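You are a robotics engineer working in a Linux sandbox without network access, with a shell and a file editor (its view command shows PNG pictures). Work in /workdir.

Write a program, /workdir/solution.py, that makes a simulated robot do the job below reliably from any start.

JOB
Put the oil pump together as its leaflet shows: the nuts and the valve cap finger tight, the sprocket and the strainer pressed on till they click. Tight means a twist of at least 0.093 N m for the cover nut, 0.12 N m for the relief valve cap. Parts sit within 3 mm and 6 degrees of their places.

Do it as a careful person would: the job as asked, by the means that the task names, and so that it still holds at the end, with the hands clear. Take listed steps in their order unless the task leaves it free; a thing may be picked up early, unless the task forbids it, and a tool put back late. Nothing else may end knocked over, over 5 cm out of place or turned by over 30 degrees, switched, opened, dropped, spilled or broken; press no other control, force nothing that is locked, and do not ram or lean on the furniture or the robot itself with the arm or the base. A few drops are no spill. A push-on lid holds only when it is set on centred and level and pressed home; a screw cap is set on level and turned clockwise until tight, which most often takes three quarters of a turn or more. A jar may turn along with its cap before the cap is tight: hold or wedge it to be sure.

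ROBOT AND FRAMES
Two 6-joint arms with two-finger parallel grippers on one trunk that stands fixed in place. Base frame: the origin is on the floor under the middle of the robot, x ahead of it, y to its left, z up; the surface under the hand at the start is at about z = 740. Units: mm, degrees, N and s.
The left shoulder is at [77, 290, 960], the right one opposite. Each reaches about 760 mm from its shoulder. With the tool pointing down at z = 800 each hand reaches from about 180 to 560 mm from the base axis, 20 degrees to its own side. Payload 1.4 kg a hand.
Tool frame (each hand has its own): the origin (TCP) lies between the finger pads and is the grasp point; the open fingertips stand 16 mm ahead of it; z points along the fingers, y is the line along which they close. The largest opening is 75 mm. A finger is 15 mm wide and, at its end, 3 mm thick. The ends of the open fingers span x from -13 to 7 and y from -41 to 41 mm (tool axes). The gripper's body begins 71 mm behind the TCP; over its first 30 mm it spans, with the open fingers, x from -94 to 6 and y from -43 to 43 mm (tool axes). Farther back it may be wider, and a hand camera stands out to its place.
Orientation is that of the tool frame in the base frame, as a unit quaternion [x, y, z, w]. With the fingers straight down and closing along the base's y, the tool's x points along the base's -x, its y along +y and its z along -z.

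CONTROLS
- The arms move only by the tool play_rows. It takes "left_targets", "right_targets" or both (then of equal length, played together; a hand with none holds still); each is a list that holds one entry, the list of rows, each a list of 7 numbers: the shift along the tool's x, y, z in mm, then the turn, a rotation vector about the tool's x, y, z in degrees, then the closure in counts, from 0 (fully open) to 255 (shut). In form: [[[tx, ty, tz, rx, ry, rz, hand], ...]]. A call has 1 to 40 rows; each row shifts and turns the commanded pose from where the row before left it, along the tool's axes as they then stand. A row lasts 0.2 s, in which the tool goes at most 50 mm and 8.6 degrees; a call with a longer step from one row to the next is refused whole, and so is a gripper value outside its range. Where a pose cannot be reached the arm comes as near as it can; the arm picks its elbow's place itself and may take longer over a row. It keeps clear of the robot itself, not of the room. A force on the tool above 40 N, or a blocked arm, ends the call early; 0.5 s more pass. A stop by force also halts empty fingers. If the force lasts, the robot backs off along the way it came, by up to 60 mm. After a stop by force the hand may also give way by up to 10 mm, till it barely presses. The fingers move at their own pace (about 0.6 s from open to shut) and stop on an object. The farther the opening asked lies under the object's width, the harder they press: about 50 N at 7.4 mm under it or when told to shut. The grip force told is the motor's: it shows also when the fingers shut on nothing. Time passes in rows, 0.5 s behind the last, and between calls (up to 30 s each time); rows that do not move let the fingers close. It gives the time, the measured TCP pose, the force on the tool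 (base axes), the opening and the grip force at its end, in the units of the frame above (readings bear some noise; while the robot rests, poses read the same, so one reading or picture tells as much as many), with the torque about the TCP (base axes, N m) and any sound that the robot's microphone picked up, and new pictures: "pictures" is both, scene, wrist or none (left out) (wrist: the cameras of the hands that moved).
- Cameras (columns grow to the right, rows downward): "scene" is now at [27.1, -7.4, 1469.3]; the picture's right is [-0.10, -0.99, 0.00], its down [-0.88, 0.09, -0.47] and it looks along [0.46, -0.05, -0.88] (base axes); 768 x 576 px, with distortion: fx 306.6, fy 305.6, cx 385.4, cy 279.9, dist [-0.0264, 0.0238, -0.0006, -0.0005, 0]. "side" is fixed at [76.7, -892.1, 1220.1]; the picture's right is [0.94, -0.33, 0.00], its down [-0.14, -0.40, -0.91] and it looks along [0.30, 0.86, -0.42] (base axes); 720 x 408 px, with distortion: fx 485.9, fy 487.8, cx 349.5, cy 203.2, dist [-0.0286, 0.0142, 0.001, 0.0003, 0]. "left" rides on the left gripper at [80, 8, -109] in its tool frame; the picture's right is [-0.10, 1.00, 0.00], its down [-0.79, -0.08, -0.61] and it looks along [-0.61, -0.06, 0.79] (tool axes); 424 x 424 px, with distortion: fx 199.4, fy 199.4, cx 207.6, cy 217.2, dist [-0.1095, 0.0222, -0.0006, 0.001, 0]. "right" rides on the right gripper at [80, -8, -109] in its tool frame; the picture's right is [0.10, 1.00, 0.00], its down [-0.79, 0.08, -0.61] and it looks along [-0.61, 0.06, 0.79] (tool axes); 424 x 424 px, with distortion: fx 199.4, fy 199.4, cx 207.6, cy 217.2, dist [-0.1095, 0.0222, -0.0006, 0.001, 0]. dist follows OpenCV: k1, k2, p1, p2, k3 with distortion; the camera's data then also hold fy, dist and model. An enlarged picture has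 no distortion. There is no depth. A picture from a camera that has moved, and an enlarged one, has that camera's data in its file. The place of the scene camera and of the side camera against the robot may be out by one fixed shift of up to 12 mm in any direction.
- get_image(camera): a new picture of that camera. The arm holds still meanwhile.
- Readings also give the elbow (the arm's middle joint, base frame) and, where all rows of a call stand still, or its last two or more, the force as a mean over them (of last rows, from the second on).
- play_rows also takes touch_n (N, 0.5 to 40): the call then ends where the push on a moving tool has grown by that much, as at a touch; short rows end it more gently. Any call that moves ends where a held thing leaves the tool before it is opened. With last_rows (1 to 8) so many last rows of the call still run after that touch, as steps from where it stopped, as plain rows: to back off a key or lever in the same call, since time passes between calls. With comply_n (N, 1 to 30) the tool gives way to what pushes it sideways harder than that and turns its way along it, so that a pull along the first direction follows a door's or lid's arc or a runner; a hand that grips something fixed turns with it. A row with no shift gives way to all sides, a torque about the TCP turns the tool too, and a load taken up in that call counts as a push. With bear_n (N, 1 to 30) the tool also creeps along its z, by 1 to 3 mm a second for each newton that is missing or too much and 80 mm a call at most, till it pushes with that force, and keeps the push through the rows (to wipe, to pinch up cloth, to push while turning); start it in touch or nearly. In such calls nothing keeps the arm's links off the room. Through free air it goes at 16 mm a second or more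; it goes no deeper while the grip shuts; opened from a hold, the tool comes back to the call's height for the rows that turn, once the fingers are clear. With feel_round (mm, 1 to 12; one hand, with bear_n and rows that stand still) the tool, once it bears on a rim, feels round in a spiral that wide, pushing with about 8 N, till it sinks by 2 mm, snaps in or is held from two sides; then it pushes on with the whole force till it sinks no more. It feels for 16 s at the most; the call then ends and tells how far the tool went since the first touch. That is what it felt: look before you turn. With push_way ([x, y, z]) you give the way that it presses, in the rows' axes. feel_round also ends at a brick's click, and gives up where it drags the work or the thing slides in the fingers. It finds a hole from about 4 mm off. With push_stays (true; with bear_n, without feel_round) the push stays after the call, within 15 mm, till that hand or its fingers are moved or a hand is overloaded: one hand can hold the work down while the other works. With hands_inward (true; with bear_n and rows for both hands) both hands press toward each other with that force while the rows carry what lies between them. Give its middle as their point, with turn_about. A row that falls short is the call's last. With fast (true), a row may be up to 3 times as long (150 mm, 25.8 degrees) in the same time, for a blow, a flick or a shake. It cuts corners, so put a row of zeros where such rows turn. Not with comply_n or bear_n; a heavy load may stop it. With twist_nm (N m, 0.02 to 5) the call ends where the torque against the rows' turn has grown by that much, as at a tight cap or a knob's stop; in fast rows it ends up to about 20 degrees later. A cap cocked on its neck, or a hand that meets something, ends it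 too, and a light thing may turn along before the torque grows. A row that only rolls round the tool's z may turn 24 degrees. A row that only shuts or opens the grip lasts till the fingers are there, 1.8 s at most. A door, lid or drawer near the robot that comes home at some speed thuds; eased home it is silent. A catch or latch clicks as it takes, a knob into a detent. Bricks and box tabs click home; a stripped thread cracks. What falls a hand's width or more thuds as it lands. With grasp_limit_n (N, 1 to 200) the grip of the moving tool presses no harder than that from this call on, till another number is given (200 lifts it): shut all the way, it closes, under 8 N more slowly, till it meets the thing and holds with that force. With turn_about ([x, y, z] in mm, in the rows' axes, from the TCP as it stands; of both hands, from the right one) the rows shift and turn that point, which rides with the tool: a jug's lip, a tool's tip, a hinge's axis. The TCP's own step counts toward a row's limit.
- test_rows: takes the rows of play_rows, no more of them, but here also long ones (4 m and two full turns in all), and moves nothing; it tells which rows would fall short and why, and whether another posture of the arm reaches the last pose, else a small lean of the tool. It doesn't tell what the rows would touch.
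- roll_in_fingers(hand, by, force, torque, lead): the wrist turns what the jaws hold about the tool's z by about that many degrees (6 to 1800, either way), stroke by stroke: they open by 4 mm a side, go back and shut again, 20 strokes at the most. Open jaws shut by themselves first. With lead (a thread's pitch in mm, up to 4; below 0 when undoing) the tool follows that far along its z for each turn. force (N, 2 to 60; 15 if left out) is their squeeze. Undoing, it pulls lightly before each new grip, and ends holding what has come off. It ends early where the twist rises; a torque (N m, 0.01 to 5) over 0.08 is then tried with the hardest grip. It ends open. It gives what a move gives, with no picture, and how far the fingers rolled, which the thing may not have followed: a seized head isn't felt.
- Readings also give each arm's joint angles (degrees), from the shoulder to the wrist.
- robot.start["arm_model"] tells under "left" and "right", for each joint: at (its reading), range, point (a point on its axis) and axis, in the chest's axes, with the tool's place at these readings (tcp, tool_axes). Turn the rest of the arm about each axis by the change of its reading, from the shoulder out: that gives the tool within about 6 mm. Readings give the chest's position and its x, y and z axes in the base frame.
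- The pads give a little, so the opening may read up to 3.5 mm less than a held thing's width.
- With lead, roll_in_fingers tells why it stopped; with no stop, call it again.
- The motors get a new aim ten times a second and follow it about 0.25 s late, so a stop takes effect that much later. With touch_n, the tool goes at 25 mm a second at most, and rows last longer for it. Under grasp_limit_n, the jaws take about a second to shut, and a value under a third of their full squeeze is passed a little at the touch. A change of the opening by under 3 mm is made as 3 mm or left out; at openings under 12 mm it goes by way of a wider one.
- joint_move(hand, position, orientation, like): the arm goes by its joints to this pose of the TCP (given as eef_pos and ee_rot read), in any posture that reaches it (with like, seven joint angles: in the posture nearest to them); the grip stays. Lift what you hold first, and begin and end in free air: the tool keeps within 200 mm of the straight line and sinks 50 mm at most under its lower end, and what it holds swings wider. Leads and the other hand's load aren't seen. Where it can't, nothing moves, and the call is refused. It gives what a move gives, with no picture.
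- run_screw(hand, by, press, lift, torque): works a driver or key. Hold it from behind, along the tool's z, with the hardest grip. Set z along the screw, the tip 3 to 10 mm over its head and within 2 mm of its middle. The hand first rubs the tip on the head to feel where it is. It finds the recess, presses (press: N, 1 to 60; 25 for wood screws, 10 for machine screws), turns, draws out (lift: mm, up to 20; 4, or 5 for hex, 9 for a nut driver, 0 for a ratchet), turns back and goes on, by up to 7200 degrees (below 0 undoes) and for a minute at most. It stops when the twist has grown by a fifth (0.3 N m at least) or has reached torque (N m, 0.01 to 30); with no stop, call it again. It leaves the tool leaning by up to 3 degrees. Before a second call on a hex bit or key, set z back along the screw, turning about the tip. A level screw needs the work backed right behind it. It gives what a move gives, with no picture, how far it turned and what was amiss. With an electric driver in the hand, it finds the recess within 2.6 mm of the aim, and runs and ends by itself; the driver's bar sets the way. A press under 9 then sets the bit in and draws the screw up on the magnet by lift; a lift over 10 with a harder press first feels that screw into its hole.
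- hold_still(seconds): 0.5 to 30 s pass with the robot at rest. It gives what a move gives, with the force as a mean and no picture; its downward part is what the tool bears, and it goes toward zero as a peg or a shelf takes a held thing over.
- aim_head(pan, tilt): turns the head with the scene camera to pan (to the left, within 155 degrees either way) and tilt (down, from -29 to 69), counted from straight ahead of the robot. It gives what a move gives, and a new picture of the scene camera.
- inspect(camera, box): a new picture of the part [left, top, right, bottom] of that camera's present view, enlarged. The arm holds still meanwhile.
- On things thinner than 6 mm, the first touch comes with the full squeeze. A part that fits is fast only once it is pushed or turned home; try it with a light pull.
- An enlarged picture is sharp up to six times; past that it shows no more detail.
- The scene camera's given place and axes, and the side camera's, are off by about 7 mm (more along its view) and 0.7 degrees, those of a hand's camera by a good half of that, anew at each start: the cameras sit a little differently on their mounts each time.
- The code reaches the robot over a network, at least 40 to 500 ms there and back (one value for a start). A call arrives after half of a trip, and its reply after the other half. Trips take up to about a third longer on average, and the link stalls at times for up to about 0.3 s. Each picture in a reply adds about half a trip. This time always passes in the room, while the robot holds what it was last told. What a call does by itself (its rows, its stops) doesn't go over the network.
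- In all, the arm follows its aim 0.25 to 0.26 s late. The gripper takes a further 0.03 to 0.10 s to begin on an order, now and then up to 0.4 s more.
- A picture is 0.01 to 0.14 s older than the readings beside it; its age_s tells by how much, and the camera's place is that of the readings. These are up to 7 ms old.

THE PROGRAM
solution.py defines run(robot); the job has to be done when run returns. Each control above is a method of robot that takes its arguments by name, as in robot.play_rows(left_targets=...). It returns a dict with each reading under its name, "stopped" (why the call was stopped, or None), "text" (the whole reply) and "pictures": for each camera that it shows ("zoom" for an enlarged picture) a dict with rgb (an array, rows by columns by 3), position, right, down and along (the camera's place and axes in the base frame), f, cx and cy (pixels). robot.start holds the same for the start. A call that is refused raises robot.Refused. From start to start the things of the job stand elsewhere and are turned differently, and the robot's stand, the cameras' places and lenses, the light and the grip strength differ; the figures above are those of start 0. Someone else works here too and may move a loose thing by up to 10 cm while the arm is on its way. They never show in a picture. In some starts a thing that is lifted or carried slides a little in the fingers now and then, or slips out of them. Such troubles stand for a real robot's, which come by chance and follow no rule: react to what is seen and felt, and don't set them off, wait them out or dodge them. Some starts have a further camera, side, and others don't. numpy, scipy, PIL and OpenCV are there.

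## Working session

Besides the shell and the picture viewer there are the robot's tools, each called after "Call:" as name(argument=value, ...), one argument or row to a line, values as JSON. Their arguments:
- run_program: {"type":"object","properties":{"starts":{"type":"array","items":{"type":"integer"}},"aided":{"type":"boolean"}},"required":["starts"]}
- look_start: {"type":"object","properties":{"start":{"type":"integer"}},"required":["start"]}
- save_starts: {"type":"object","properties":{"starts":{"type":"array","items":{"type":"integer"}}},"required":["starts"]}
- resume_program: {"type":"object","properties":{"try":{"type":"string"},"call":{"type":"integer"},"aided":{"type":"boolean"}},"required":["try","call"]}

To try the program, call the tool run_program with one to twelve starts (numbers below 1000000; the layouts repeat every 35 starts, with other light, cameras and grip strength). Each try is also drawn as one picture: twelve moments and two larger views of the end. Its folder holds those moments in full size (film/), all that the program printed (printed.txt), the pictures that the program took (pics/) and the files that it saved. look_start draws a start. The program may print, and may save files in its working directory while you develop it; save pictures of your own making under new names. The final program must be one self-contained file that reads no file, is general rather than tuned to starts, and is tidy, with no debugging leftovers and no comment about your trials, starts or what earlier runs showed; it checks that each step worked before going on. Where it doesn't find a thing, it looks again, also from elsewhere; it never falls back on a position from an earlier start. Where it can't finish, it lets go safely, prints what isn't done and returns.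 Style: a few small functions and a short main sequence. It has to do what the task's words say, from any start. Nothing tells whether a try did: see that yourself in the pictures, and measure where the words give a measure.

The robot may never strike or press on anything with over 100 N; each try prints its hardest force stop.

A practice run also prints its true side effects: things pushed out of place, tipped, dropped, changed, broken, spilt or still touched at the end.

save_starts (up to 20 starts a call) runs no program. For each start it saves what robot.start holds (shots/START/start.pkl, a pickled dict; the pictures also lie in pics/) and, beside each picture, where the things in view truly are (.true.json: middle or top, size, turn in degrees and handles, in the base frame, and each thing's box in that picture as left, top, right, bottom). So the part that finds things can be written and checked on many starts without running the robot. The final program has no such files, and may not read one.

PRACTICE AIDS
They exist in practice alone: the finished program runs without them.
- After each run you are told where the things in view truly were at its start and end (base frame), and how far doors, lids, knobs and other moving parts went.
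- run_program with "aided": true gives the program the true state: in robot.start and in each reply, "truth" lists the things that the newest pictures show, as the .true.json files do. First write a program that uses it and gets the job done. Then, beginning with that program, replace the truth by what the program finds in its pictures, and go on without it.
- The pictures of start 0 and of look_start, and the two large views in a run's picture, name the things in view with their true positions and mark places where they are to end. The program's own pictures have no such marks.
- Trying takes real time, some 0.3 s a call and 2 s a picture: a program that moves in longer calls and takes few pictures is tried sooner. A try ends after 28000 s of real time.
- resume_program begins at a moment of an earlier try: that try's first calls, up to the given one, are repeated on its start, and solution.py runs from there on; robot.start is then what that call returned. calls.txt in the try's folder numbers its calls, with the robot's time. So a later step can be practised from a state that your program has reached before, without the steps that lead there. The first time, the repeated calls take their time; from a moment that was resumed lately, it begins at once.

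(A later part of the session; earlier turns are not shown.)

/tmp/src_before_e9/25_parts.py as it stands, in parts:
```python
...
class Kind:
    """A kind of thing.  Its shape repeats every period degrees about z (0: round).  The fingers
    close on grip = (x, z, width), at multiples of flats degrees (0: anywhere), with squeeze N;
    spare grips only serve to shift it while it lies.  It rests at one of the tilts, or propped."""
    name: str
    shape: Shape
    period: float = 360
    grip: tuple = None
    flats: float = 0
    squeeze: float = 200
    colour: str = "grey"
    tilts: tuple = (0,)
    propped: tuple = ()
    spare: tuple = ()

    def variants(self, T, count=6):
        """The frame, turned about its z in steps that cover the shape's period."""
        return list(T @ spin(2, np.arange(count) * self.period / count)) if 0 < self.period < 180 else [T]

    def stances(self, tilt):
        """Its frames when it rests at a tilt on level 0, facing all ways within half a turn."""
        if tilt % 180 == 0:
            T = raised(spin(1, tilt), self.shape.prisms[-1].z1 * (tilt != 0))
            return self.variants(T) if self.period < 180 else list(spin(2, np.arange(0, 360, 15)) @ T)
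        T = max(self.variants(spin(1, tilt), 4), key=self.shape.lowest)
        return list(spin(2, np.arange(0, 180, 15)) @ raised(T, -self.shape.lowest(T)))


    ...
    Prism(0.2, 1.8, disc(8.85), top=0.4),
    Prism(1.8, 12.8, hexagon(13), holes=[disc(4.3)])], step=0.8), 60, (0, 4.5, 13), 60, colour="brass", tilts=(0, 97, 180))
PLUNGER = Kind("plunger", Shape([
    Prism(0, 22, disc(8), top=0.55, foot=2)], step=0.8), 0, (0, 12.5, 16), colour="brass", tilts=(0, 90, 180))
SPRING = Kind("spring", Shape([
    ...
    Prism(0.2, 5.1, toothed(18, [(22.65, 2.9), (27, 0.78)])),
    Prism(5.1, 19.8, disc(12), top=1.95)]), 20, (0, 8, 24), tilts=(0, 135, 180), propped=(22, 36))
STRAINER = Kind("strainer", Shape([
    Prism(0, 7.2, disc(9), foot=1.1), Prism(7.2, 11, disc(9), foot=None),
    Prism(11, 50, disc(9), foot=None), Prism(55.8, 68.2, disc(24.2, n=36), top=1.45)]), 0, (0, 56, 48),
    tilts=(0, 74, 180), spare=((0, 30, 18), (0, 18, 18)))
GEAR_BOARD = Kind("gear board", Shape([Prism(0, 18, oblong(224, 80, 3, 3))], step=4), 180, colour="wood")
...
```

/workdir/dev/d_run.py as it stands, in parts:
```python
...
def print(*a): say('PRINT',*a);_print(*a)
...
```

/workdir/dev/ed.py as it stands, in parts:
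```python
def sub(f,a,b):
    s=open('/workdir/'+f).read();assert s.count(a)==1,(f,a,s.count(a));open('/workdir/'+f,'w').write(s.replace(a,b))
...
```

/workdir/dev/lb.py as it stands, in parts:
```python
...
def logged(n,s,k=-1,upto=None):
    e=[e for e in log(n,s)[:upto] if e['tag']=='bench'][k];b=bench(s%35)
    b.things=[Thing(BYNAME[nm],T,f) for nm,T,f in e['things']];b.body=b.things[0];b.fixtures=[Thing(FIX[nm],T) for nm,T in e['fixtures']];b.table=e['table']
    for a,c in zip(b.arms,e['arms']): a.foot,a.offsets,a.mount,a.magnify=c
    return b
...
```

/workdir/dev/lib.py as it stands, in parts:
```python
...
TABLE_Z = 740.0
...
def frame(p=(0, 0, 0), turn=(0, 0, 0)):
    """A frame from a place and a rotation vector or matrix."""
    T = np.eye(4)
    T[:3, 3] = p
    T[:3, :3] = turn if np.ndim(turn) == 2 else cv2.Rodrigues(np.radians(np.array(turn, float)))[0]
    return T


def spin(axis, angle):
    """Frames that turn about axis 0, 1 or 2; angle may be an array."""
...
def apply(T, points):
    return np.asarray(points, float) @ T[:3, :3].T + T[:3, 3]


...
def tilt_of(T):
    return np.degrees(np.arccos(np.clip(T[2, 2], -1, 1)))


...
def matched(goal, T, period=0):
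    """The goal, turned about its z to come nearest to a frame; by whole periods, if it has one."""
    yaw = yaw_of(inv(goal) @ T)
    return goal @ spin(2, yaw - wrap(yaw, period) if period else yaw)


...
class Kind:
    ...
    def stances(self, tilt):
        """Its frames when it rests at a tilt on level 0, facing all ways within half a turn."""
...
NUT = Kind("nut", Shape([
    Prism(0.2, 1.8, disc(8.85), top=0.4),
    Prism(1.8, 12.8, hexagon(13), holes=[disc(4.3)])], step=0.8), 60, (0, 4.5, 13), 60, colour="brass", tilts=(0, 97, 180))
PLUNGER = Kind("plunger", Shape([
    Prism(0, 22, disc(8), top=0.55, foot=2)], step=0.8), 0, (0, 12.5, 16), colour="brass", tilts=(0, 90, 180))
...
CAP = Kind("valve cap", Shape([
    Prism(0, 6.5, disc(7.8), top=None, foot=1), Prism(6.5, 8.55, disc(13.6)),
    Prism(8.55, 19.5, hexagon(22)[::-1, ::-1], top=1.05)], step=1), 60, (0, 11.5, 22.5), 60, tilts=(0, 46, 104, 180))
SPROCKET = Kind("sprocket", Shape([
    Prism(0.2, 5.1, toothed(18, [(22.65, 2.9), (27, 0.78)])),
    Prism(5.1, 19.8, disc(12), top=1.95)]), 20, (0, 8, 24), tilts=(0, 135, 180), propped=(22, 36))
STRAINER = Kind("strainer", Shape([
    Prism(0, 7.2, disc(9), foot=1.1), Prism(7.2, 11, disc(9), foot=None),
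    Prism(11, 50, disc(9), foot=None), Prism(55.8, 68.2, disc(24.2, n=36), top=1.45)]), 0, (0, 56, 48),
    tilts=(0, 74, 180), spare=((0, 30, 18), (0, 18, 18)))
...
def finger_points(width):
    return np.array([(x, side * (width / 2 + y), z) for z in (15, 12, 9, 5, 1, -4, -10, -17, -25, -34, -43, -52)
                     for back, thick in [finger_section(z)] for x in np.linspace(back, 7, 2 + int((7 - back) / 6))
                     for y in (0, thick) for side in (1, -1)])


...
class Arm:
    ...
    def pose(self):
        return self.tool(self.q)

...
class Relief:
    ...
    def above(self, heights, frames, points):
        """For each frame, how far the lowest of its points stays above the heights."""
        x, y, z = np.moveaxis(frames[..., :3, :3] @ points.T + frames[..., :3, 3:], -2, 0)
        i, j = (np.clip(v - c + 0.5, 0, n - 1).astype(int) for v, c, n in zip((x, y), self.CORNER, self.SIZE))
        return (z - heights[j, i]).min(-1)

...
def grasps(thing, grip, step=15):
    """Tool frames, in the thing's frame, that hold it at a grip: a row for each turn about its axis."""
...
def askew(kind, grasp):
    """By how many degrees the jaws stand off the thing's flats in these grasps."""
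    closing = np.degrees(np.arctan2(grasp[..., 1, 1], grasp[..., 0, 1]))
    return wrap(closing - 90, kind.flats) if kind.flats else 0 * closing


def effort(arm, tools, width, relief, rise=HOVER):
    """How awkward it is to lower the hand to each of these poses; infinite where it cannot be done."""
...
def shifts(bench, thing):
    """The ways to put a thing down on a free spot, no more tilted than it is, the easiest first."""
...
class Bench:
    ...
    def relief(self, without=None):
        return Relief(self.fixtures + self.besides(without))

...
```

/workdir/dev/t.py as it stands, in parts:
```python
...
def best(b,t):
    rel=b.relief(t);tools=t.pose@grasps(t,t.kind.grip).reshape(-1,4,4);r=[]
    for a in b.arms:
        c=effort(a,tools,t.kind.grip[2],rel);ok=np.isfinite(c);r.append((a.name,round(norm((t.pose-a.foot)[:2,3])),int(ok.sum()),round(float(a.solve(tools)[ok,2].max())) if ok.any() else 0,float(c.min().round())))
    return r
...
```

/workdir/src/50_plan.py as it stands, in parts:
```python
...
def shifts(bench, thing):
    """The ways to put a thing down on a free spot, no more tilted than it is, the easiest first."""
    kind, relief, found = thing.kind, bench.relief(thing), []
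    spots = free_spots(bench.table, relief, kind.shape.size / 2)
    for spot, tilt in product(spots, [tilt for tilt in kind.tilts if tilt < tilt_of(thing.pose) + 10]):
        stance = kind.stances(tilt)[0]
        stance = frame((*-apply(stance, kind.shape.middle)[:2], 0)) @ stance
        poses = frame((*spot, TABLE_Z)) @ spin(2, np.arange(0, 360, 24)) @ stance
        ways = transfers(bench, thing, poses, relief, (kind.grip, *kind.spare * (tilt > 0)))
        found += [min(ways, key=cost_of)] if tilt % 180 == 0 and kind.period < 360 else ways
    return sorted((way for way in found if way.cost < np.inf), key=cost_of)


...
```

```bash
cd /workdir; cat src/10_geom.py src/40_arm.py; cat dev/lb.py
```

```text
"""Puts the oil pump together in the order of its leaflet.

Every part is found by fitting the edges of its model to camera pictures.  The arms are
calibrated on the pump body first; each grasp and each insertion is then aligned by the
hand's own camera, and checked afterwards.  Units: mm, degrees, N.  Poses are 4x4 frames.
"""
from contextlib import suppress
from dataclasses import dataclass
from functools import cache, cached_property
from itertools import product

import cv2
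import numpy as np
from numpy.linalg import inv, norm
from scipy.optimize import least_squares
from scipy.spatial.transform import Rotation

TABLE_Z = 740.0
UP = np.array([0.0, 0.0, 1.0])
RANDOM = np.random.default_rng(0)


class Trouble(Exception):
    """A step did not work out; the message says which and how."""


# ---------------------------------------------------------------- frames

def frame(p=(0, 0, 0), turn=(0, 0, 0)):
    """A frame from a place and a rotation vector or matrix."""
    T = np.eye(4)
    T[:3, 3] = p
    T[:3, :3] = turn if np.ndim(turn) == 2 else cv2.Rodrigues(np.radians(np.array(turn, float)))[0]
    return T


def spin(axis, angle):
    """Frames that turn about axis 0, 1 or 2; angle may be an array."""
    a = np.radians(angle)
    T = np.tile(np.eye(4), np.shape(a) + (1, 1))
    i, j = (axis + 1) % 3, (axis + 2) % 3
    T[..., i, i] = T[..., j, j] = np.cos(a)
    T[..., j, i] = np.sin(a)
    T[..., i, j] = -np.sin(a)
    return T


def apply(T, points):
    return np.asarray(points, float) @ T[:3, :3].T + T[:3, 3]


def twist(T):
    """The shift and the rotation vector of a frame, as six numbers."""
    return np.r_[T[:3, 3], Rotation.from_matrix(T[:3, :3]).as_rotvec(degrees=True)]


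def raised(T, height):
    return frame((0, 0, height)) @ T


def turned_about(T, point, turn):
    return frame(point, turn) @ frame(-np.asarray(point)) @ T


def yaw_of(T):
    return np.degrees(np.arctan2(T[1, 0], T[0, 0]))


def tilt_of(T):
    return np.degrees(np.arccos(np.clip(T[2, 2], -1, 1)))


def wrap(angle, period=360):
    return (angle + period / 2) % period - period / 2


def matched(goal, T, period=0):
    """The goal, turned about its z to come nearest to a frame; by whole periods, if it has one."""
    yaw = yaw_of(inv(goal) @ T)
    return goal @ spin(2, yaw - wrap(yaw, period) if period else yaw)


def unit(v):
    return v / norm(v, axis=-1, keepdims=True)


# ---------------------------------------------------------------- arms

LINKS = [(2, (20, 0, 0)), (1, (0, 0, 264)), (1, (-60, 0, 245)), (1, (0, 0, 74)), (0, (0, 0, 0)), (2, (44, 0, 166.3))]
LOWEST, HIGHEST = np.array([-140, -36, 28, -86, -84, -114]), np.array([140, 112, 168, 86, 84, 114])
STIFFNESS = np.array([1400, 1400, 1400, 175, 175, 175])  # N mm per degree
STRETCHED = 42  # below this angle of the elbow, the arm is so straight that it is apt to swing
OPEN = 75
PINCH = np.array([0, 0, 10.0])
FINGER = np.array([(-52, -75, 22), (-20, -31, 9), (2, -15.5, 4.5), (15, -4.5, 3)])
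PADS = Shape(wires=[np.array(wire) * (1, side, 1) for side in (1, -1) for wire in (
    [(6.1, 37.5, 14.6), (-4.7, 37.5, 14.6), (-15.5, 37.5, 3.3), (-29.8, 37.5, -18.7)],
    [(6.4, 39.9, 14.1), (8.1, 42.6, -8.7)])], step=0.7)


def forward(q):
    """The tool's frame, from the arm's foot, at these joint angles."""
    T = np.eye(4)
    for angle, (axis, link) in zip(np.moveaxis(np.asarray(q, float), -1, 0), LINKS):
        T = T @ spin(axis, angle) @ frame(link)
    return T


def backward(T):
    """The joint angles that give these tool frames; NaN where they are out of reach."""
    wrist = T[..., :3, 3] - T[..., :3, :3] @ LINKS[5][1]
    yaw = np.degrees(np.arctan2(wrist[..., 1], wrist[..., 0]))
    M = spin(2, -yaw) @ T
    pitch = np.arctan2(M[..., 0, 2], M[..., 2, 2]) % (2 * np.pi)
    sway, roll = -np.arcsin(M[..., 1, 2].clip(-1, 1)), np.arctan2(M[..., 1, 0], M[..., 1, 1])
    x = np.hypot(wrist[..., 0], wrist[..., 1]) - 20 - 74 * np.sin(pitch)
    z = wrist[..., 2] - 74 * np.cos(pitch)
    upper, fore = 264, np.hypot(60, 245)
    cosine = (x * x + z * z - upper ** 2 - fore ** 2) / (2 * upper * fore)
    bend = np.arccos(np.where(abs(cosine) <= 1, cosine, np.nan))
    shoulder = np.arctan2(x, z) - np.arctan2(fore * np.sin(bend), upper + fore * np.cos(bend))
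    elbow = bend + np.arctan2(60, 245)
    return np.stack([yaw, *np.degrees([shoulder, elbow, pitch - shoulder - elbow, sway, roll])], -1)


def camera_room(q):
    """How many mm the hand's camera has to spare beside the arm's own foot."""
    x, y, z = np.moveaxis(forward(q)[..., :3, :] @ (80, 0, -109, 1), -1, 0)
    return np.sqrt(x * x + y * y + np.maximum(z, 0) ** 2) - 102


def leeway(q):
    """About how many degrees the joints keep from where they cannot go; negative or NaN beyond that."""
    return np.minimum(np.minimum(q - LOWEST, HIGHEST - q).min(-1), camera_room(q) / 3)


def finger_section(z):
    """How far back a finger reaches and how thick it is at this z of the tool frame."""
    return np.interp(z, FINGER[:, 0], FINGER[:, 1]), np.interp(z, FINGER[:, 0], FINGER[:, 2])


def fingers(width):
    """The fingers at an opening, as prisms in the tool frame."""
    levels = (-52, -30, -15, -4, 4, 10, 16)
    return [Prism(z0, z1, box(back, 7.5, *sorted((side * width / 2, side * (width / 2 + thick)))))
            for z0, z1 in zip(levels, levels[1:]) for back, thick in [finger_section(z0)] for side in (1, -1)]


@cache
def finger_points(width):
    return np.array([(x, side * (width / 2 + y), z) for z in (15, 12, 9, 5, 1, -4, -10, -17, -25, -34, -43, -52)
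                     for back, thick in [finger_section(z)] for x in np.linspace(back, 7, 2 + int((7 - back) / 6))
                     for y in (0, thick) for side in (1, -1)])


def block_points(x0, x1, half, z0, z1):
    axes = [np.linspace(a, b, 2 + int((b - a) / 22)) for a, b in ((x0, x1), (-half, half), (z0, z1))]
    return np.array([p for p in product(*axes) if p[0] in (x0, x1) or abs(p[1]) == half or p[2] == z1])


PALM = np.vstack([block_points(-96, 8, 48, -100, -62), block_points(-90, -5, 42, -240, -110),
                  block_points(66, 96, 20, -135, -100), block_points(10, 50, 12, -155, -125)])
SIGHT = np.linspace((12, 0, -8), (80, 0, -109), 15)  # along the camera's line of sight to the jaws


def eased(corners):
    """The tool's frames, a row apart, on a way through joint angles that slows down at each of them."""
    path = []
    for a, b in zip(corners, corners[1:]):
        fine = forward(np.linspace(a, b, 9))
        steps = np.array([twist(inv(A) @ B) for A, B in zip(fine, fine[1:])])
        count = int(np.ceil(8 * 1.25 * max(norm(steps[:, :3], axis=1).max() / 40, norm(steps[:, 3:], axis=1).max() / 8)))
        u = np.linspace(0, 1, count + 1)[1:, None]
        path.extend(forward(a + (b - a) * (u + u * u * (3 - 2 * u)) / 2))
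    return path


def gently(frames):
    """The frames, with more in between where a stretched arm's elbow would move fast."""
    path, elbows = frames[:1], np.nan_to_num(backward(np.array(frames))[:, 2], nan=20)
    for a, b, ends in zip(frames, frames[1:], zip(elbows, elbows[1:])):
        way, count = twist(inv(a) @ b), 1 + int(np.ptp(ends) / 2.5 * (min(ends) < STRETCHED + 6))
        path += [a @ frame(u * way[:3], u * way[3:]) for u in np.linspace(0, 1, count + 1)[1:]]
    return path


class Arm:
    """One arm.  Its pose is where the tool truly is: the readings, corrected by calibration."""

    def __init__(self, robot, name):
        self.robot, self.name, self.side = robot, name, 1 if name == "left" else -1
        self.lens = robot.start["pictures"][name]
        self.stand = self.foot = frame((60, 300 * self.side, 960))
        axes = np.c_[(-0.0976 * self.side, 0.9952, 0), (-0.787, -0.0772 * self.side, -0.612),
                     (-0.609, -0.0597 * self.side, 0.791)]
        self.mount = self.bracket = frame((80.1, 7.85 * self.side, -109.2), Rotation.from_matrix(axes).as_matrix())
        self.offsets, self.magnify, self.closure = np.zeros(6), 1.0, 0
        self.parking = np.array([40.0 * self.side, -22, 112, 86, 0, 0])
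        self.load, self.clicked, self.calibrated = None, False, False
        self.note(robot.start)
        self.aim = forward(self.q)

    def note(self, reply):
        turn = Rotation.from_quat(reply[f"{self.name}_ee_rot"]).as_matrix()
        self.q = backward(inv(self.stand) @ frame(reply[f"{self.name}_eef_pos"], turn))
        self.width, self.stopped = reply[f"{self.name}_grip_width"], reply["stopped"]
        self.clicked |= any(sound in str(reply.get("heard")) for sound in ("snap", "click"))

    def tool(self, q):
        return self.foot @ forward(q + self.offsets)

    def solve(self, T):
        return backward(inv(self.foot) @ T) - self.offsets

    @property
    def pose(self):
        return self.tool(self.q)

    @property
    def lag(self):
        """How far the tool stays above its command: a measure of how hard it rests on something."""
        return apply(forward(self.q), PINCH)[2] - apply(self.aim, PINCH)[2]

    def play(self, frames=(), rest=1, **options):
        """Takes the commanded pose through frames, given from the arm's stand, a row each."""
        frames = gently([self.aim, *self.reachable(frames)])
        rows = [twist(inv(a) @ b) for a, b in zip(frames, frames[1:])] + [np.zeros(6)] * rest
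        for first in range(0, len(rows), 40):
            targets = [[*map(float, row), self.closure] for row in rows[first:first + 40]]
            reply = self.robot.play_rows(**{f"{self.name}_targets": [targets]}, **options)
            self.note(reply)
            if self.stopped:
                break
            if "out of reach" in reply["text"]:  # a row fell short, and the rest was left out
                return self.ease()
        self.aim = forward(self.q) if self.stopped else frames[-1]
        if self.q[2] < STRETCHED and not self.stopped:
            self.note(self.robot.hold_still(seconds=0.5))

    def reachable(self, solution):
        if not np.isfinite(solution).all():
            raise Trouble(f"the {self.name} arm cannot reach that far")
        return solution

    def slide(self, T, step=8.0, point=PINCH):
        """Moves the command by the way from where the tool is to a pose, which also makes up for
        friction and load.  point is the place in the tool frame that matters most."""
        want, now = forward(self.reachable(self.solve(T))), forward(self.q)
        shift = apply(want, point) - apply(now, point)
        turn = twist(want @ inv(now))[3:]
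        turn *= norm(turn) > 0.7
        count = 2 + int(max(norm(shift) / step, norm(turn) / 5))
        self.play([frame(u * shift) @ turned_about(self.aim, apply(self.aim, point), u * turn)
                   for u in np.arange(1, count + 1) / count])

    def rise(self, height):
        """Lifts the tool by a height, or by as much of it as the arm reaches."""
        tools = np.array([raised(self.pose, h) for h in np.linspace(height, height / 5, 5)])
        for T in tools[leeway(self.solve(tools)) > -1][:1]:
            self.slide(T)
            if self.pose[2, 3] < T[2, 3] - 8:
                self.slide(T)
            if self.pose[2, 3] < T[2, 3] - 11:
                raise Trouble(f"the {self.name} hand is held fast")

    def approach(self, stations, point=PINCH):
        """Takes the tool through poses; each makes up for what the one before missed."""
        for T in stations:
            self.slide(T, point=point)
            if self.stopped:
                break

    def wiggle(self, radius, turn):
        """Circles the command round where it is, turning it to and fro."""
        u = np.linspace(0, 1, 33)[1:]
        self.play([frame(size * radius * np.array([np.cos(a), np.sin(a), 0]))
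                   @ turned_about(self.aim, apply(self.aim, PINCH), (0, 0, size * turn * np.sin(a / 2)))
                   for a, size in zip(8 * np.pi * u, np.sin(np.pi * u))])

    def swing(self, axis, angle, sink=0, **options):
        """Turns the tool about the upright line through a point."""
        now, shares = forward(self.q), np.linspace(0, 1, int(abs(angle) / 8) + 2)[1:]
        frames = forward(self.solve(np.array([turned_about(self.pose, axis, (0, 0, angle * u)) for u in shares])))
        frames[:, :3, :3] = self.aim[:3, :3] @ now[:3, :3].T @ frames[:, :3, :3]
        frames[:, :3, 3] += self.aim[:3, 3] - now[:3, 3] - sink * UP
        self.play(frames, **options)

    def push(self, T, point, force):
        """Pushes straight down with a point of the tool that is held up at the pose T: each joint
        is commanded beyond that pose by as much as it gives under the force."""
        q = self.solve(T)
        levers = (self.tool(q + 0.01 * np.eye(6)) - self.tool(q))[:, 2] @ (*point, 1) / np.radians(0.01)
        way = twist(inv(self.aim) @ forward(np.clip(q - force * levers / STIFFNESS, LOWEST, HIGHEST)))
        shares = np.linspace(0, 1, 4 + int(norm(way) / 6))[1:]
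        self.play([self.aim @ frame(u * way[:3], u * way[3:]) for u in shares], rest=3)

    def ease(self):
        """Ends any push: the arm is sent to where it is."""
        T = self.stand @ forward(self.q)
        self.note(self.robot.joint_move(hand=self.name, position=T[:3, 3].tolist(),
                                        orientation=Rotation.from_matrix(T[:3, :3]).as_quat().tolist()))
        self.aim = inv(self.stand) @ T

    def open_to(self, width, **options):
        self.closure = int(np.clip(round(255 * (1 - width / OPEN)), 0, 255))
        self.play(**options)

    def look(self, point, span, screens=()):
        """An enlarged view from the hand's camera that covers span mm about a point."""
        wide = View(self.lens, self.pose @ self.mount)
        picture = self.robot.inspect(camera=self.name, box=wide.box(point, max(span * wide.scale(point), 71)))
        view = View(picture["pictures"]["zoom"], wide.camera, [(fingers(self.width), self.pose), *screens])
        view.focal *= self.magnify
        return view


"""bench from a log"""
from study4 import *
def logged(n,s,k=-1,upto=None):
    e=[e for e in log(n,s)[:upto] if e['tag']=='bench'][k];b=bench(s%35)
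    b.things=[Thing(BYNAME[nm],T,f) for nm,T,f in e['things']];b.body=b.things[0];b.fixtures=[Thing(FIX[nm],T) for nm,T in e['fixtures']];b.table=e['table']
    for a,c in zip(b.arms,e['arms']): a.foot,a.offsets,a.mount,a.magnify=c
    return b
def why(b,t,grip=None):
    K=t.kind;grip=grip or K.grip;rel=b.relief(t);G=grasps(t,grip);T=(t.pose@G).reshape(-1,4,4);print(K.name,t.pose[:3,3],'axis',t.pose[:3,2]*10)
    for a in b.arms:
        r0=leeway(a.solve(T));r1=leeway(a.solve(raised(T,30)));f=rel.above(rel.fine,T,finger_points(round(grip[2]+10)));p=rel.above(rel.coarse,T,PALM);pf=rel.above(rel.near,T,PALM)
        sc=np.nan_to_num(np.minimum(np.minimum(r0,f),pf),nan=-999)
        for i in np.argsort(-sc)[:4]:
            if sc[i]>-900: print('   ',a.name,'lean %.0f'%(180-tilt_of(T[i])),'leeway %.0f %.0f fingers %.0f palm %.0f near %.0f'%(r0[i],r1[i],f[i],p[i],pf[i]),a.solve(T[i]).round())
if __name__=='__main__':
    b=logged(19,86,2)
    for t in b.things:
        if t.kind.grip and t.pose[0,3]>690: why(b,t)
```

```bash
cd /workdir; cat src/55_find.py; ls; ls runs 2>/dev/null | tail -5; cat dev/says.py
```

```text
# ---------------------------------------------------------------- finding things

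def stitched(tiles):
    """Pieces enlarged views of one camera together to a picture of the table as seen from above."""
    eye, scale = tiles[0].eye, 1.5
    picture = dict(position=eye, right=(0, -1, 0), down=(-1, 0, 0), along=(0, 0, -1), f=scale * (eye[2] - TABLE_Z),
                   cx=scale * (720 - eye[1]), cy=scale * (860 - eye[0]), rgb=np.zeros((1155, 2370, 3), np.uint8))
    whole = View(picture)
    weights = np.zeros(whole.extent[::-1], np.float32)
    for tile in tiles:
        corners = np.float32(box(0, 1, 0, 1) * tile.extent)
        warp = cv2.getPerspectiveTransform(corners, np.float32(whole.pixels(eye + tile.rays(corners) * 1000)))
        weight = np.minimum.outer(*(np.bartlett(n) * n for n in tile.extent[::-1])).astype(np.float32) ** 2
        weight = cv2.warpPerspective(weight, warp, whole.extent)
        rgb = cv2.warpPerspective(tile.rgb, warp, whole.extent, None, cv2.INTER_CUBIC, cv2.BORDER_REPLICATE)
        whole.rgb[:] = cv2.blendLinear(whole.rgb, rgb, weights, weight)
        weights += weight
    return whole


def overview(robot):
    wide = View(robot.aim_head(pan=0, tilt=60)["pictures"]["scene"])
    boxes = [wide.box((x, y, TABLE_Z + 10), wide.extent * wide.focal[0] / 1300)
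             for x in (300, 600) for y in (-660, -330, 0, 330, 600)]
    return stitched([View(robot.inspect(camera="scene", box=part)["pictures"]["zoom"]) for part in boxes])


def patches(mask, least, gap=3):
    """The pixels of each patch of the mask that has at least so many, the largest first.  Gaps are bridged."""
    mask = cv2.morphologyEx(mask.astype(np.uint8), cv2.MORPH_OPEN, np.ones((3, 3)))
    _, labels, boxes, _ = cv2.connectedComponentsWithStats(cv2.dilate(mask, np.ones((gap, gap))))
    labels *= mask
    found = [np.argwhere(labels[y:y + h, x:x + w] == k)[:, ::-1] + (x, y) for k, (x, y, w, h, _) in enumerate(boxes) if k]
    return sorted((pixels for pixels in found if len(pixels) >= least), key=len, reverse=True)


def find_table(view):
    """The outline of the table's top, in pixels, and the mask of it."""
    for pixels in patches(view.colours["table"], 100000)[:1]:
        hull = cv2.convexHull(pixels.astype(np.int32))
        return hull[:, 0], cv2.fillConvexPoly(np.zeros(view.extent[::-1], np.uint8), hull, 1) > 0
    raise Trouble("the table is not found")


def lying_over(view, pixels, z):
    """Two opposite frames on the table that lie along the rectangle which the pixels outline at a height."""
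    corners = cv2.boxPoints(cv2.minAreaRect(np.float32(view.on_level(pixels, TABLE_Z + z)[:, :2])))
    long = max(corners[1] - corners[0], corners[2] - corners[1], key=norm)
    return frame((*corners.mean(0), TABLE_Z)) @ spin(2, np.degrees(np.arctan2(long[1], long[0])) + np.array([0, 180]))


def find_body(view, area, before):
    """The body's pose, found by its blue base.  Unless it was seen before, its height and tilt are fitted too."""
    for pixels in patches(view.colours["blue"] & area, 6000, 65)[:3]:
        ways = lying_over(view, pixels, 8)
        if before is None:
            guesses, slack = [T for way in ways for T in view.depths(way, 15, 3)], (15, 15, 15, 1.5, 1.5, 8)
        else:
            guesses, slack = [way for way in ways if way[:3, 0] @ before[:3, 0] > 0] + [before], RESTING
        score, pose = view.crop(pixels.mean(0), 460).locate(BODY.shape, guesses, 20, slack, keep=6, rough=10)
        if score > (0.4 if before is None else 0.3):
            return pose
    raise Trouble("the pump body is not found")


def find_boards(view, area):
    """The wooden boards."""
    found = []
    for pixels in patches(view.colours["wood"] & area, 6000, 15)[:3]:
        part, guesses = view.crop(pixels.mean(0), 360), lying_over(view, pixels, 15)[:1]
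        fits = [(*part.locate(kind.shape, guesses, 25, RESTING, rough=10), kind) for kind in (GEAR_BOARD, VALVE_BOARD)]
        _, pose, kind = max(fits, key=lambda fit: fit[0])
        found.append(Thing(kind, pose))
    return found


def find_leaflet(view, area):
    """The leaflet, found by its white paper: it stands on the edge that faces the camera."""
    for pixels in patches(view.colours["white"] & area, 20000, 9)[:1]:
        corners = cv2.approxPolyDP(cv2.convexHull(np.float32(view.on_level(pixels, TABLE_Z)[:, :2])), 8, True)[:, 0]
        sides = np.roll(corners, -1, 0) - corners
        inward = sides[:, ::-1] * (-1, 1)
        k = np.argmax((inward * unit(corners + sides / 2 - view.eye[:2])).sum(1))
        near, far = sorted((corners[k], corners[k] + sides[k]), key=lambda corner: abs(corner[1]))
        middle = near + 210 * unit(far - near) + 97 * unit(inward[k])
        return [Thing(LEAFLET, frame((*middle, TABLE_Z), (0, 0, np.degrees(np.arctan2(inward[k, 1], inward[k, 0])))))]
    return []


def find_car(table):
    """The car, which is parked along the table's left edge."""
    corners = cv2.approxPolyDP(cv2.convexHull(table), 12, True)[:, 0]
    sides = corners - np.roll(corners, -1, 0)
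    ways = np.degrees(np.arctan2(sides[:, 1], sides[:, 0]))
    k = np.argmin(abs(wrap(ways + 20)) + 360 * (norm(sides, axis=1) < 150))
    return Thing(CAR, frame((*corners[k] - sides[k], TABLE_Z), (0, 0, ways[k])))


def unexplained(view, colour, things):
    """The pixels of a colour that none of the things accounts for.  The body is grey above its base."""
    solids = [(thing.kind.shape.prisms[thing.kind is BODY:], thing.pose) for thing in things
              if colour == ("grey" if thing.kind is BODY else thing.kind.colour)]
    return view.colours[colour] & ~view.covered(solids, 2.5 * view.scale(view.on_level(view.extent / 2, TABLE_Z)))


def likeness(view, kind, pose, mask):
    """How well a part at a pose fills a patch of the mask, and no more than that: 1 at best."""
    inside, rim, around = (view.covered([(kind.shape.prisms, pose)], margin * view.scale(pose[:3, 3])) for margin in (0, 1.5, 5))
    count = np.count_nonzero
    return count(mask & inside) / (count(inside) + 1) - count(mask & around & ~rim) / (count(around & ~rim) + 1)


def supports(view, kind, pixel, things):
    """The heights of the broad tops, and of holes in them, on which a part that shows at a pixel may rest."""
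    tops = [(thing.pose, prism) for thing in things for prism in thing.kind.shape.prisms
            if prism.top is not None and np.ptp(prism.outline, axis=0).min() > 60]
    return [T[2, 3] + prism.z1 - sunk for T, prism in tops for sunk in (0, 9)[:1 + (kind.grip[1] > 9)]
            if (abs(apply(inv(T), view.on_level(pixel, T[2, 3] + prism.z1 + 10))[:2]) < prism.outline.max(0) + 10).all()]


def recognise(view, kind, pixel, reach, others, mask, credit=-1):
    """How a part that shows in the mask, within reach mm of a pixel, most likely rests: (score, pose).
    Its edges count, and its colour for no less than the credit; past 0.7 it is there."""
    shape, part, found = kind.shape, view.crop(pixel, 1.3 * kind.shape.size + 2 * reach + 10), []
    tilts = [way * tilt for tilt in kind.tilts + kind.propped for way in ((1, -1) if tilt % 180 else (1,))]
    for tilt, height in product(tilts, [TABLE_Z] + supports(view, kind, pixel, others)):
        guesses = [frame(view.on_level(pixel, middle[2] + height) - middle) @ T
                   for T in kind.stances(tilt) for middle in [apply(T, shape.middle)]]
        lean, perched = 3 if tilt % 180 else 0.1, height > TABLE_Z
        slack = (15, 15, 1 + 1.5 * perched, lean, lean, 15)
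        edges, pose = part.locate(shape, guesses, reach, slack, keep=2)
        if lean > 1:
            middle = apply(pose, shape.middle)
            guesses = [turned_about(T, middle, (0, 0, yaw)) for T in kind.variants(pose, 3) for yaw in (0, -5, 5, -10, 10)]
            edges, pose = part.locate(shape, guesses, 4, slack, keep=2)
        colour = max(likeness(view, kind, pose, mask), credit)
        unlikely = 0.04 * perched + abs(tilt) / 2000 + 0.16 * (tilt == 180)
        found.append((edges + colour + 2 * min(edges - 0.25, colour - 0.2, 0) - unlikely, pose))
    return max(found, key=lambda found: found[0])


def find_parts(view, wanted, known, area):
    """Looks for the wanted kinds in an area of the view, the clearest first.  Returns the things found."""
    wanted, found, tried = list(wanted), [], {}
    while wanted:
        offers = []
        for colour in {kind.colour for kind in wanted}:
            mask = area & unexplained(view, colour, known + found)
            for pixels in patches(mask, 60):
                extent = 2 * cv2.minEnclosingCircle(cv2.convexHull(np.float32(view.on_level(pixels, TABLE_Z)[:, :2])))[1]
                for kind in {kind for kind in wanted if kind.colour == colour and 0.35 < extent / kind.shape.size < 4}:
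                    key, reach = (kind, len(pixels), *pixels[0]), 4 + kind.shape.size / 6 + abs(extent - kind.shape.size) / 2
                    if key not in tried:
                        tried[key] = recognise(view, kind, pixels.mean(0), reach, known, mask)
                    offers.append((*tried[key], kind))
        score, pose, kind = max(offers, key=lambda offer: offer[0], default=(0, None, None))
        if score < 0.65:
            break
        found.append(Thing(kind, pose))
        wanted.remove(kind)
    return found
dev
pics
runs
shots
solution.py
src
start0
033_start474
033_start475
033_start476
033_start477
033_start478
from lg import *
for s in [int(x) for x in sys.argv[2:]] or runs(sys.argv[1]):
    print('=====',s)
    for i,e in enumerate(log(sys.argv[1],s)):
        if e['tag']=='say': print(i,e['text'][:260])
```

```bash
cd /workdir/dev; export OPENBLAS_NUM_THREADS=1; cat > t_up.py <<'EOF'
from lb import *
import time
b=logged(33,469,-1,1213)
t=[t for t in b.things if t.kind is STRAINER][0]
print(t.pose.round(2))
spot=t.pose[:3,3]*(1,1,0)+(0,0,TABLE_Z)
for K,tl in ((STRAINER,(0,74,95,105,115,180)),(NUT,None),(CAP,None),(SPROCKET,None),(PLUNGER,None)):
    old=K.tilts
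    if tl: K.tilts=tl
    t.kind=K;t.pose=frame((330,0,TABLE_Z))@K.stances(180)[0] if 0 else frame(spot)@K.stances(180)[0]
    t0=time.time();S=shifts(b,t);best={}
    for s in S: best.setdefault(round(tilt_of(s.goal)),(round(s.cost,1),s.grip,round(180-tilt_of(t.pose@s.grasp)),round(180-tilt_of(s.goal@s.grasp))))
    print(K.name,best,'%.1fs'%(time.time()-t0))
    K.tilts=old
EOF
python3 t_up.py
```

```text
[[  -1.    -0.     0.   368.1]
 [  -0.     1.    -0.  -323.1]
 [  -0.    -0.    -1.   807.4]
 [   0.     0.     0.     1. ]]
strainer {180: (np.float64(0.7), (0, 56, 48), 0, 0), 115: (np.float64(5.0), (0, 56, 48), 31, 34), 105: (np.float64(6.6), (0, 56, 48), 37, 38), 95: (np.float64(8.6), (0, 56, 48), 46, 39)} 1.3s
nut {180: (np.float64(0.7), (0, 4.5, 13), 0, 0)} 0.3s
valve cap {180: (np.float64(0.7), (0, 11.5, 22.5), 0, 0), 104: (np.float64(7.1), (0, 11.5, 22.5), 31, 45)} 0.4s
sprocket {} 0.1s
plunger {180: (np.float64(0.7), (0, 12.5, 16), 0, 0), 90: (np.float64(38.0), (0, 12.5, 16), 52, 38)} 0.4s
```

```bash
cd /workdir/dev; export OPENBLAS_NUM_THREADS=1; cp -r ../src /tmp/src_before_f1; cat > e_f1.py <<'EOF'
from ed import *
P='src/25_parts.py'
sub(P,'''    spare grips only serve to shift it while it lies.  It rests at one of the tilts, or propped."""''',
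'''    spare grips only serve to shift it while it lies.  It rests at one of the tilts, or propped;
    let go at a toppling tilt, it falls to a lesser one."""''')
sub(P,'''    propped: tuple = ()
''','''    propped: tuple = ()
    toppling: tuple = ()
''')
sub(P,'''60, colour="brass", tilts=(0, 97, 180))''','''60,
    colour="brass", tilts=(0, 97, 180), toppling=(112,))''')
sub(P,'''colour="brass", tilts=(0, 90, 180))''','''colour="brass",
    tilts=(0, 90, 180), toppling=(112,))''')
sub(P,'''20, (0, 8, 24), tilts=(0, 135, 180), propped=(22, 36))''','''20, (0, 8, 24),
    tilts=(0, 135, 180), propped=(22, 36), toppling=(60,), spare=((0, -3, 53),))''')
sub(P,'''tilts=(0, 74, 180), spare''','''tilts=(0, 74, 180), toppling=(100,), spare''')
Q='src/50_plan.py'
sub(Q,'''    for spot, tilt in product(spots, [tilt for tilt in kind.tilts if tilt < tilt_of(thing.pose) + 10]):
        stance = kind.stances(tilt)[0]
        stance = frame((*-apply(stance, kind.shape.middle)[:2], 0)) @ stance
''','''    now = tilt_of(thing.pose)
    tilts = [tilt for tilt in kind.tilts if tilt < now + 10] + [tilt for tilt in kind.toppling if tilt < now - 40]
    for spot, tilt in product(spots, tilts):
        stance = kind.stances(tilt)[0]
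        stance = frame((*-apply(stance, kind.shape.middle)[:2], 3 * (tilt in kind.toppling))) @ stance
''')
EOF
python3 e_f1.py; python3 build.py lib; cat > t_up.py <<'EOF'
from lb import *
import time
b=logged(33,469,-1,1213)
t=[t for t in b.things if t.kind is STRAINER][0]
spot=t.pose[:3,3]*(1,1,0)+(0,0,TABLE_Z)
for K in (STRAINER,NUT,CAP,SPROCKET,PLUNGER):
  for tilt in K.tilts[1:]:
   for k in (0,4,8)[:1+2*(tilt!=180)]:
    t.kind=K;t.pose=frame(spot)@K.stances(tilt)[k]
    t0=time.time();S=shifts(b,t);best={}
    for s in S: best.setdefault(round(tilt_of(s.goal)),(round(float(s.cost),1),s.grip[2],round(180-tilt_of(t.pose@s.grasp)),round(180-tilt_of(s.goal@s.grasp))))
    print(K.name,tilt,best)
EOF
python3 t_up.py
```

```text
strainer 74 {74: (4.4, 48, 14, 0), 0: (14.1, 48, 16, 66)}
strainer 74 {74: (0.8, 48, 0, 0), 0: (10.0, 48, 8, 66)}
strainer 74 {74: (0.7, 48, 0, 0), 0: (6.5, 48, 37, 37)}
strainer 180 {180: (0.7, 48, 0, 0), 100: (7.5, 48, 42, 38)}
nut 97 {}
nut 97 {}
nut 97 {}
nut 180 {180: (0.7, 13, 0, 0), 112: (13.2, 13, 46, 33)}
valve cap 46 {46: (0.8, 22.5, 0, 0), 0: (3.7, 22.5, 16, 30)}
valve cap 46 {46: (0.8, 22.5, 0, 0), 0: (3.1, 22.5, 24, 22)}
valve cap 46 {46: (0.7, 22.5, 0, 0), 0: (3.0, 22.5, 24, 22)}
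valve cap 104 {104: (0.8, 22.5, 0, 0), 46: (5.5, 22.5, 16, 42)}
valve cap 104 {104: (0.8, 22.5, 0, 0), 46: (4.9, 22.5, 16, 42)}
valve cap 104 {104: (0.7, 22.5, 0, 0), 46: (4.4, 22.5, 31, 27)}
valve cap 180 {180: (0.7, 22.5, 0, 0), 104: (7.1, 22.5, 31, 45)}
sprocket 135 {135: (5.3, 53, 0, 7), 60: (15.1, 53, 24, 52)}
sprocket 135 {135: (5.3, 53, 0, 7), 60: (12.5, 53, 24, 52)}
sprocket 135 {135: (5.2, 53, 0, 7), 60: (11.8, 53, 37, 39)}
sprocket 180 {180: (3.7, 53, 0, 0), 135: (7.3, 53, 24, 22)}
plunger 90 {90: (0.8, 16, 0, 0)}
plunger 90 {90: (0.7, 16, 0, 0)}
plunger 90 {90: (0.7, 16, 0, 0), 0: (22.2, 16, 37, 53)}
plunger 180 {180: (0.7, 16, 0, 0), 112: (5.4, 16, 31, 37), 90: (38.0, 16, 52, 38)}
```

```bash
cd /workdir/dev; export OPENBLAS_NUM_THREADS=1; cat > t_up2.py <<'EOF'
from lb import *
b=logged(33,469,-1,1213)
t=[t for t in b.things if t.kind is STRAINER][0]
spot=t.pose[:3,3]*(1,1,0)+(0,0,TABLE_Z)
K=NUT;t.kind=K;t.pose=frame(spot)@K.stances(97)[0]
print(t.pose.round(2))
G=grasps(t,K.grip);print(G.shape)
rel=b.relief(t)
T=t.pose@G
for a in b.arms:
    e=effort(a,T,13,rel);print(np.isfinite(e).sum(),e.min())
print(rel.above(rel.fine,T,finger_points(23)).round(1)[:3])
print(askew(K,G).round()[:3])
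EOF
python3 t_up2.py; grep -n "def lowest" -A6 ../src/20_shapes.py; grep -n "def hexagon" -A4 ../src/20_shapes.py
```

```text
[[  -0.1    0.1    1.   368.1]
 [   0.5    0.9    0.  -323.1]
 [  -0.9    0.5   -0.1  748.9]
 [   0.     0.     0.     1. ]]
(9, 32, 4, 4)
0 inf
12 0.39376069530220603
[[  2.5   2.    2.    2.    2.    2.    2.   -3.6   2.  -10.9   2.  -21.1   2.    2.    2.    2.    2.    2.    2.    2.    2.    2.    2.    2.    2.    2.    2.    2.    2.    2.    2.    2. ]
 [ -1.1  -1.6  -1.5  -1.6  -1.5  -1.6  -1.5  -1.6  -1.5  -8.6  -1.5 -18.4  -1.5  -1.5  -1.5  -1.5  -1.6  -1.6  -1.6  -1.6  -1.6  -1.6  -1.6  -1.6  -1.6  -1.6  -1.6  -5.2  -1.6  -1.5  -1.5  -1.5]
 [ -1.1  -1.6  -1.5  -1.6  -1.5  -3.5  -1.5 -11.   -1.5 -20.1  -1.5 -29.9  -1.5  -1.5  -1.5  -1.5  -1.6  -1.6  -1.6  -1.6  -1.6  -1.6  -1.6  -1.6  -1.6  -1.6  -1.6  -5.2  -1.6  -1.5  -1.5  -1.5]]
[[-30. -30. -30. -30. -30. -30. -30. -30. -30. -30. -30. -30. -30. -30. -30. -30. -30. -30. -30. -30. -30. -30. -30. -30. -30. -30. -30. -30. -30. -30. -30. -30.]
 [-15. -15. -15. -15. -15. -15. -15. -15. -15. -15. -15. -15. -15. -15. -15. -15. -15. -15. -15. -15. -15. -15. -15. -15. -15. -15. -15. -15. -15. -15. -15. -15.]
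 [ 15.  15.  15.  15.  15.  15.  15.  15.  15.  15.  15.  15.  15.  15.  15.  15.  15.  15.  15.  15.  15.  15.  15.  15.  15.  15.  15.  15.  15.  15.  15.  15.]]
111:    def lowest(self, T):
112-        return apply(T, self.points)[:, 2].min()
113-
114-    def seen(self, T, eye, most=None):
115-        """Indices of the edge points that show from the eye when the shape stands at T."""
116-        eye = apply(inv(T), eye)
117-        facing = ((eye - self.points) * self.faces).sum(2)
8:def hexagon(across):
9-    return disc(across / np.sqrt(3), n=6)
10-
11-
12-def box(x0, x1, y0, y1):
```

```bash
cd /workdir/dev; export OPENBLAS_NUM_THREADS=1; cat > e_f2.py <<'EOF'
from ed import *
P='src/25_parts.py'
sub(P,'''tilts=(0, 97, 180), toppling=(112,))''','''tilts=(0, 97, 180), toppling=(30, 112))''')
Q='src/50_plan.py'
sub(Q,'''        stance = kind.stances(tilt)[0]
''','''        stance = matched(kind.stances(tilt)[0], spin(1, tilt))
''')
EOF
python3 e_f2.py; python3 build.py lib; python3 t_up.py; head -c 1500 /tmp/plans_after.txt; grep -c . /tmp/plans_after.txt
```

```text
strainer 74 {74: (4.4, 48, 14, 0), 0: (14.1, 48, 16, 66)}
strainer 74 {74: (0.8, 48, 0, 0), 0: (10.0, 48, 8, 66)}
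strainer 74 {74: (0.7, 48, 0, 0), 0: (6.5, 48, 37, 37)}
strainer 180 {180: (0.7, 48, 0, 0), 100: (7.5, 48, 42, 38)}
nut 97 {97: (8.3, 13, 0, 0), 30: (17.6, 13, 16, 51)}
nut 97 {97: (8.2, 13, 0, 0), 30: (17.2, 13, 16, 51)}
nut 97 {97: (8.2, 13, 0, 0), 30: (13.1, 13, 37, 30)}
nut 180 {180: (0.7, 13, 0, 0), 112: (5.8, 13, 31, 37), 97: (16.2, 13, 46, 37)}
valve cap 46 {46: (0.8, 22.5, 0, 0), 0: (3.7, 22.5, 16, 30)}
valve cap 46 {46: (0.8, 22.5, 0, 0), 0: (3.1, 22.5, 24, 22)}
valve cap 46 {46: (0.7, 22.5, 0, 0), 0: (3.0, 22.5, 24, 22)}
valve cap 104 {104: (0.8, 22.5, 0, 0), 46: (5.5, 22.5, 16, 42)}
valve cap 104 {104: (0.8, 22.5, 0, 0), 46: (4.9, 22.5, 16, 42)}
valve cap 104 {104: (0.7, 22.5, 0, 0), 46: (4.4, 22.5, 31, 27)}
valve cap 180 {180: (0.7, 22.5, 0, 0), 104: (7.1, 22.5, 31, 45)}
sprocket 135 {135: (3.8, 53, 0, 0), 60: (13.0, 53, 24, 51)}
sprocket 135 {135: (3.8, 53, 0, 0), 60: (10.5, 53, 24, 51)}
sprocket 135 {135: (3.7, 53, 0, 0), 60: (9.7, 53, 37, 38)}
sprocket 180 {180: (3.7, 53, 0, 0), 135: (5.8, 53, 24, 21)}
plunger 90 {90: (0.8, 16, 0, 0)}
plunger 90 {90: (0.7, 16, 0, 0)}
plunger 90 {90: (0.7, 16, 0, 0), 0: (22.2, 16, 37, 53)}
plunger 180 {180: (0.7, 16, 0, 0), 112: (5.4, 16, 31, 37), 90: (38.0, 16, 52, 38)}
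0s [486. -19.] 5 3 5 4/120 3/180 1/180 4 4 6/60 3 7
1s [483. -15.] 8 4 3 2/180 3/120 5/180 1 1 2/180 3 7
2s [557.  30.] <driv108>108 g15 r0 58><driv108>108 g65 r0 24>15 8 15 7/60 <nut0>0 g4.5 r0 15>6/60 14/120 5 5 5/120 5 8
3 [288. 322.] 1 1 1 1/180 <nut0>0 g4.5 r0 10>1/180 7/60 6 6 1/180 1 <stra74>74 g56 r0 16>6
4 [525. -72.] 7 7 3 5/60 2/180 1/180 7 14 10/60 6 7
5 [453.  38.] 2 2 2 3/120 3/180 1/180 5 5 8/120 1 10
6s [457.  95.] 1 1 2 2/180 9/180 7/180 2 2 2/120 1 <stra74>74 g56 r0 16>6
7 [513. -39.] 10 5 5 7/60 2/180 2/180 8 8 11/60 2 <stra74>74 g56 r0 21>6
8s [394.  14.] 2 1 2 1/180 3/180 9/180 <plun90>90 g12.5 r0 19>9 1 4/180 1 7
9s [398. -58.] 3 1 2 1/180 1/180 1/180 1 1 <valv103>104 g11.5 r0 320><valv104>46 g11.5 r0 27>8/180 3 14
10s [542. -70.] 9 9 5 7/60 5/120 1/180 11 8 13/60 7 7
11s [533.  60.] 12 <idle91>0 g13 r0 28>3 4 2/120 5/120 8/60 2 11 2/120 12 13
12s [390. -51.] 10 5 2 1/180 1/180 1/180 7 1 1/180 2 15
13s [346.  51.] 2 1 1 2/180 3/180 3/180 4 3 5/180 2 13
14 [545.  92.] 3 3 4 5/60 3/120 1/180 6 6 8/60 3 9
15 [546.  66.] 3 4 5 6/60 5/60 6/120 5 5 6/60 2 10
16s [ 518. -150.] 3 49 10 13/120 1/180 59/180 5 45 7/60 2 10
17 [430. -66.] 3 1 1 1/180 4/120 1/180 1 1 1/180 3 7
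18 [546.  57.] 3 4 8 8/60 3/60 2/120 5 5 7/60 4 <stra74>74 g56 r0 19>6
19 [431. -23.] 2 2 2 3/180 3/180 1/180 1 2 1/180 4 9
20 [ 457. -142.] 7 3 <cove0>0 g19 r0 12>3 1/180 11/180 1/180 1 1 5/180 7 7
21 [434.  40.] 8 4 2 1/180 2/120 5/180 1 1 1/180 2 11
22 [466.  77.] 4 1 1 2/180 1/180 1/180 5 335
```

```bash
cd /workdir/dev; export OPENBLAS_NUM_THREADS=1; timeout 560 python3 study4.py a > /tmp/plans_f2.txt 2>&1; diff /tmp/plans_after.txt /tmp/plans_f2.txt
```

```text
3c3
< 2s [557.  30.] <driv108>108 g15 r0 58><driv108>108 g65 r0 24>15 8 15 7/60 <nut0>0 g4.5 r0 15>6/60 14/120 5 5 5/120 5 8
---
> 2s [557.  30.] <driv108>90 g15 r38 50>12 8 15 7/60 <nut0>0 g4.5 r0 15>6/60 14/120 5 5 5/120 5 8
12c12
< 11s [533.  60.] 12 <idle91>0 g13 r0 28>3 4 2/120 5/120 8/60 2 11 2/120 12 13
---
> 11s [533.  60.] 12 <idle91>90 g13 r0 19>10 4 2/120 5/120 8/60 2 11 2/120 12 13
```

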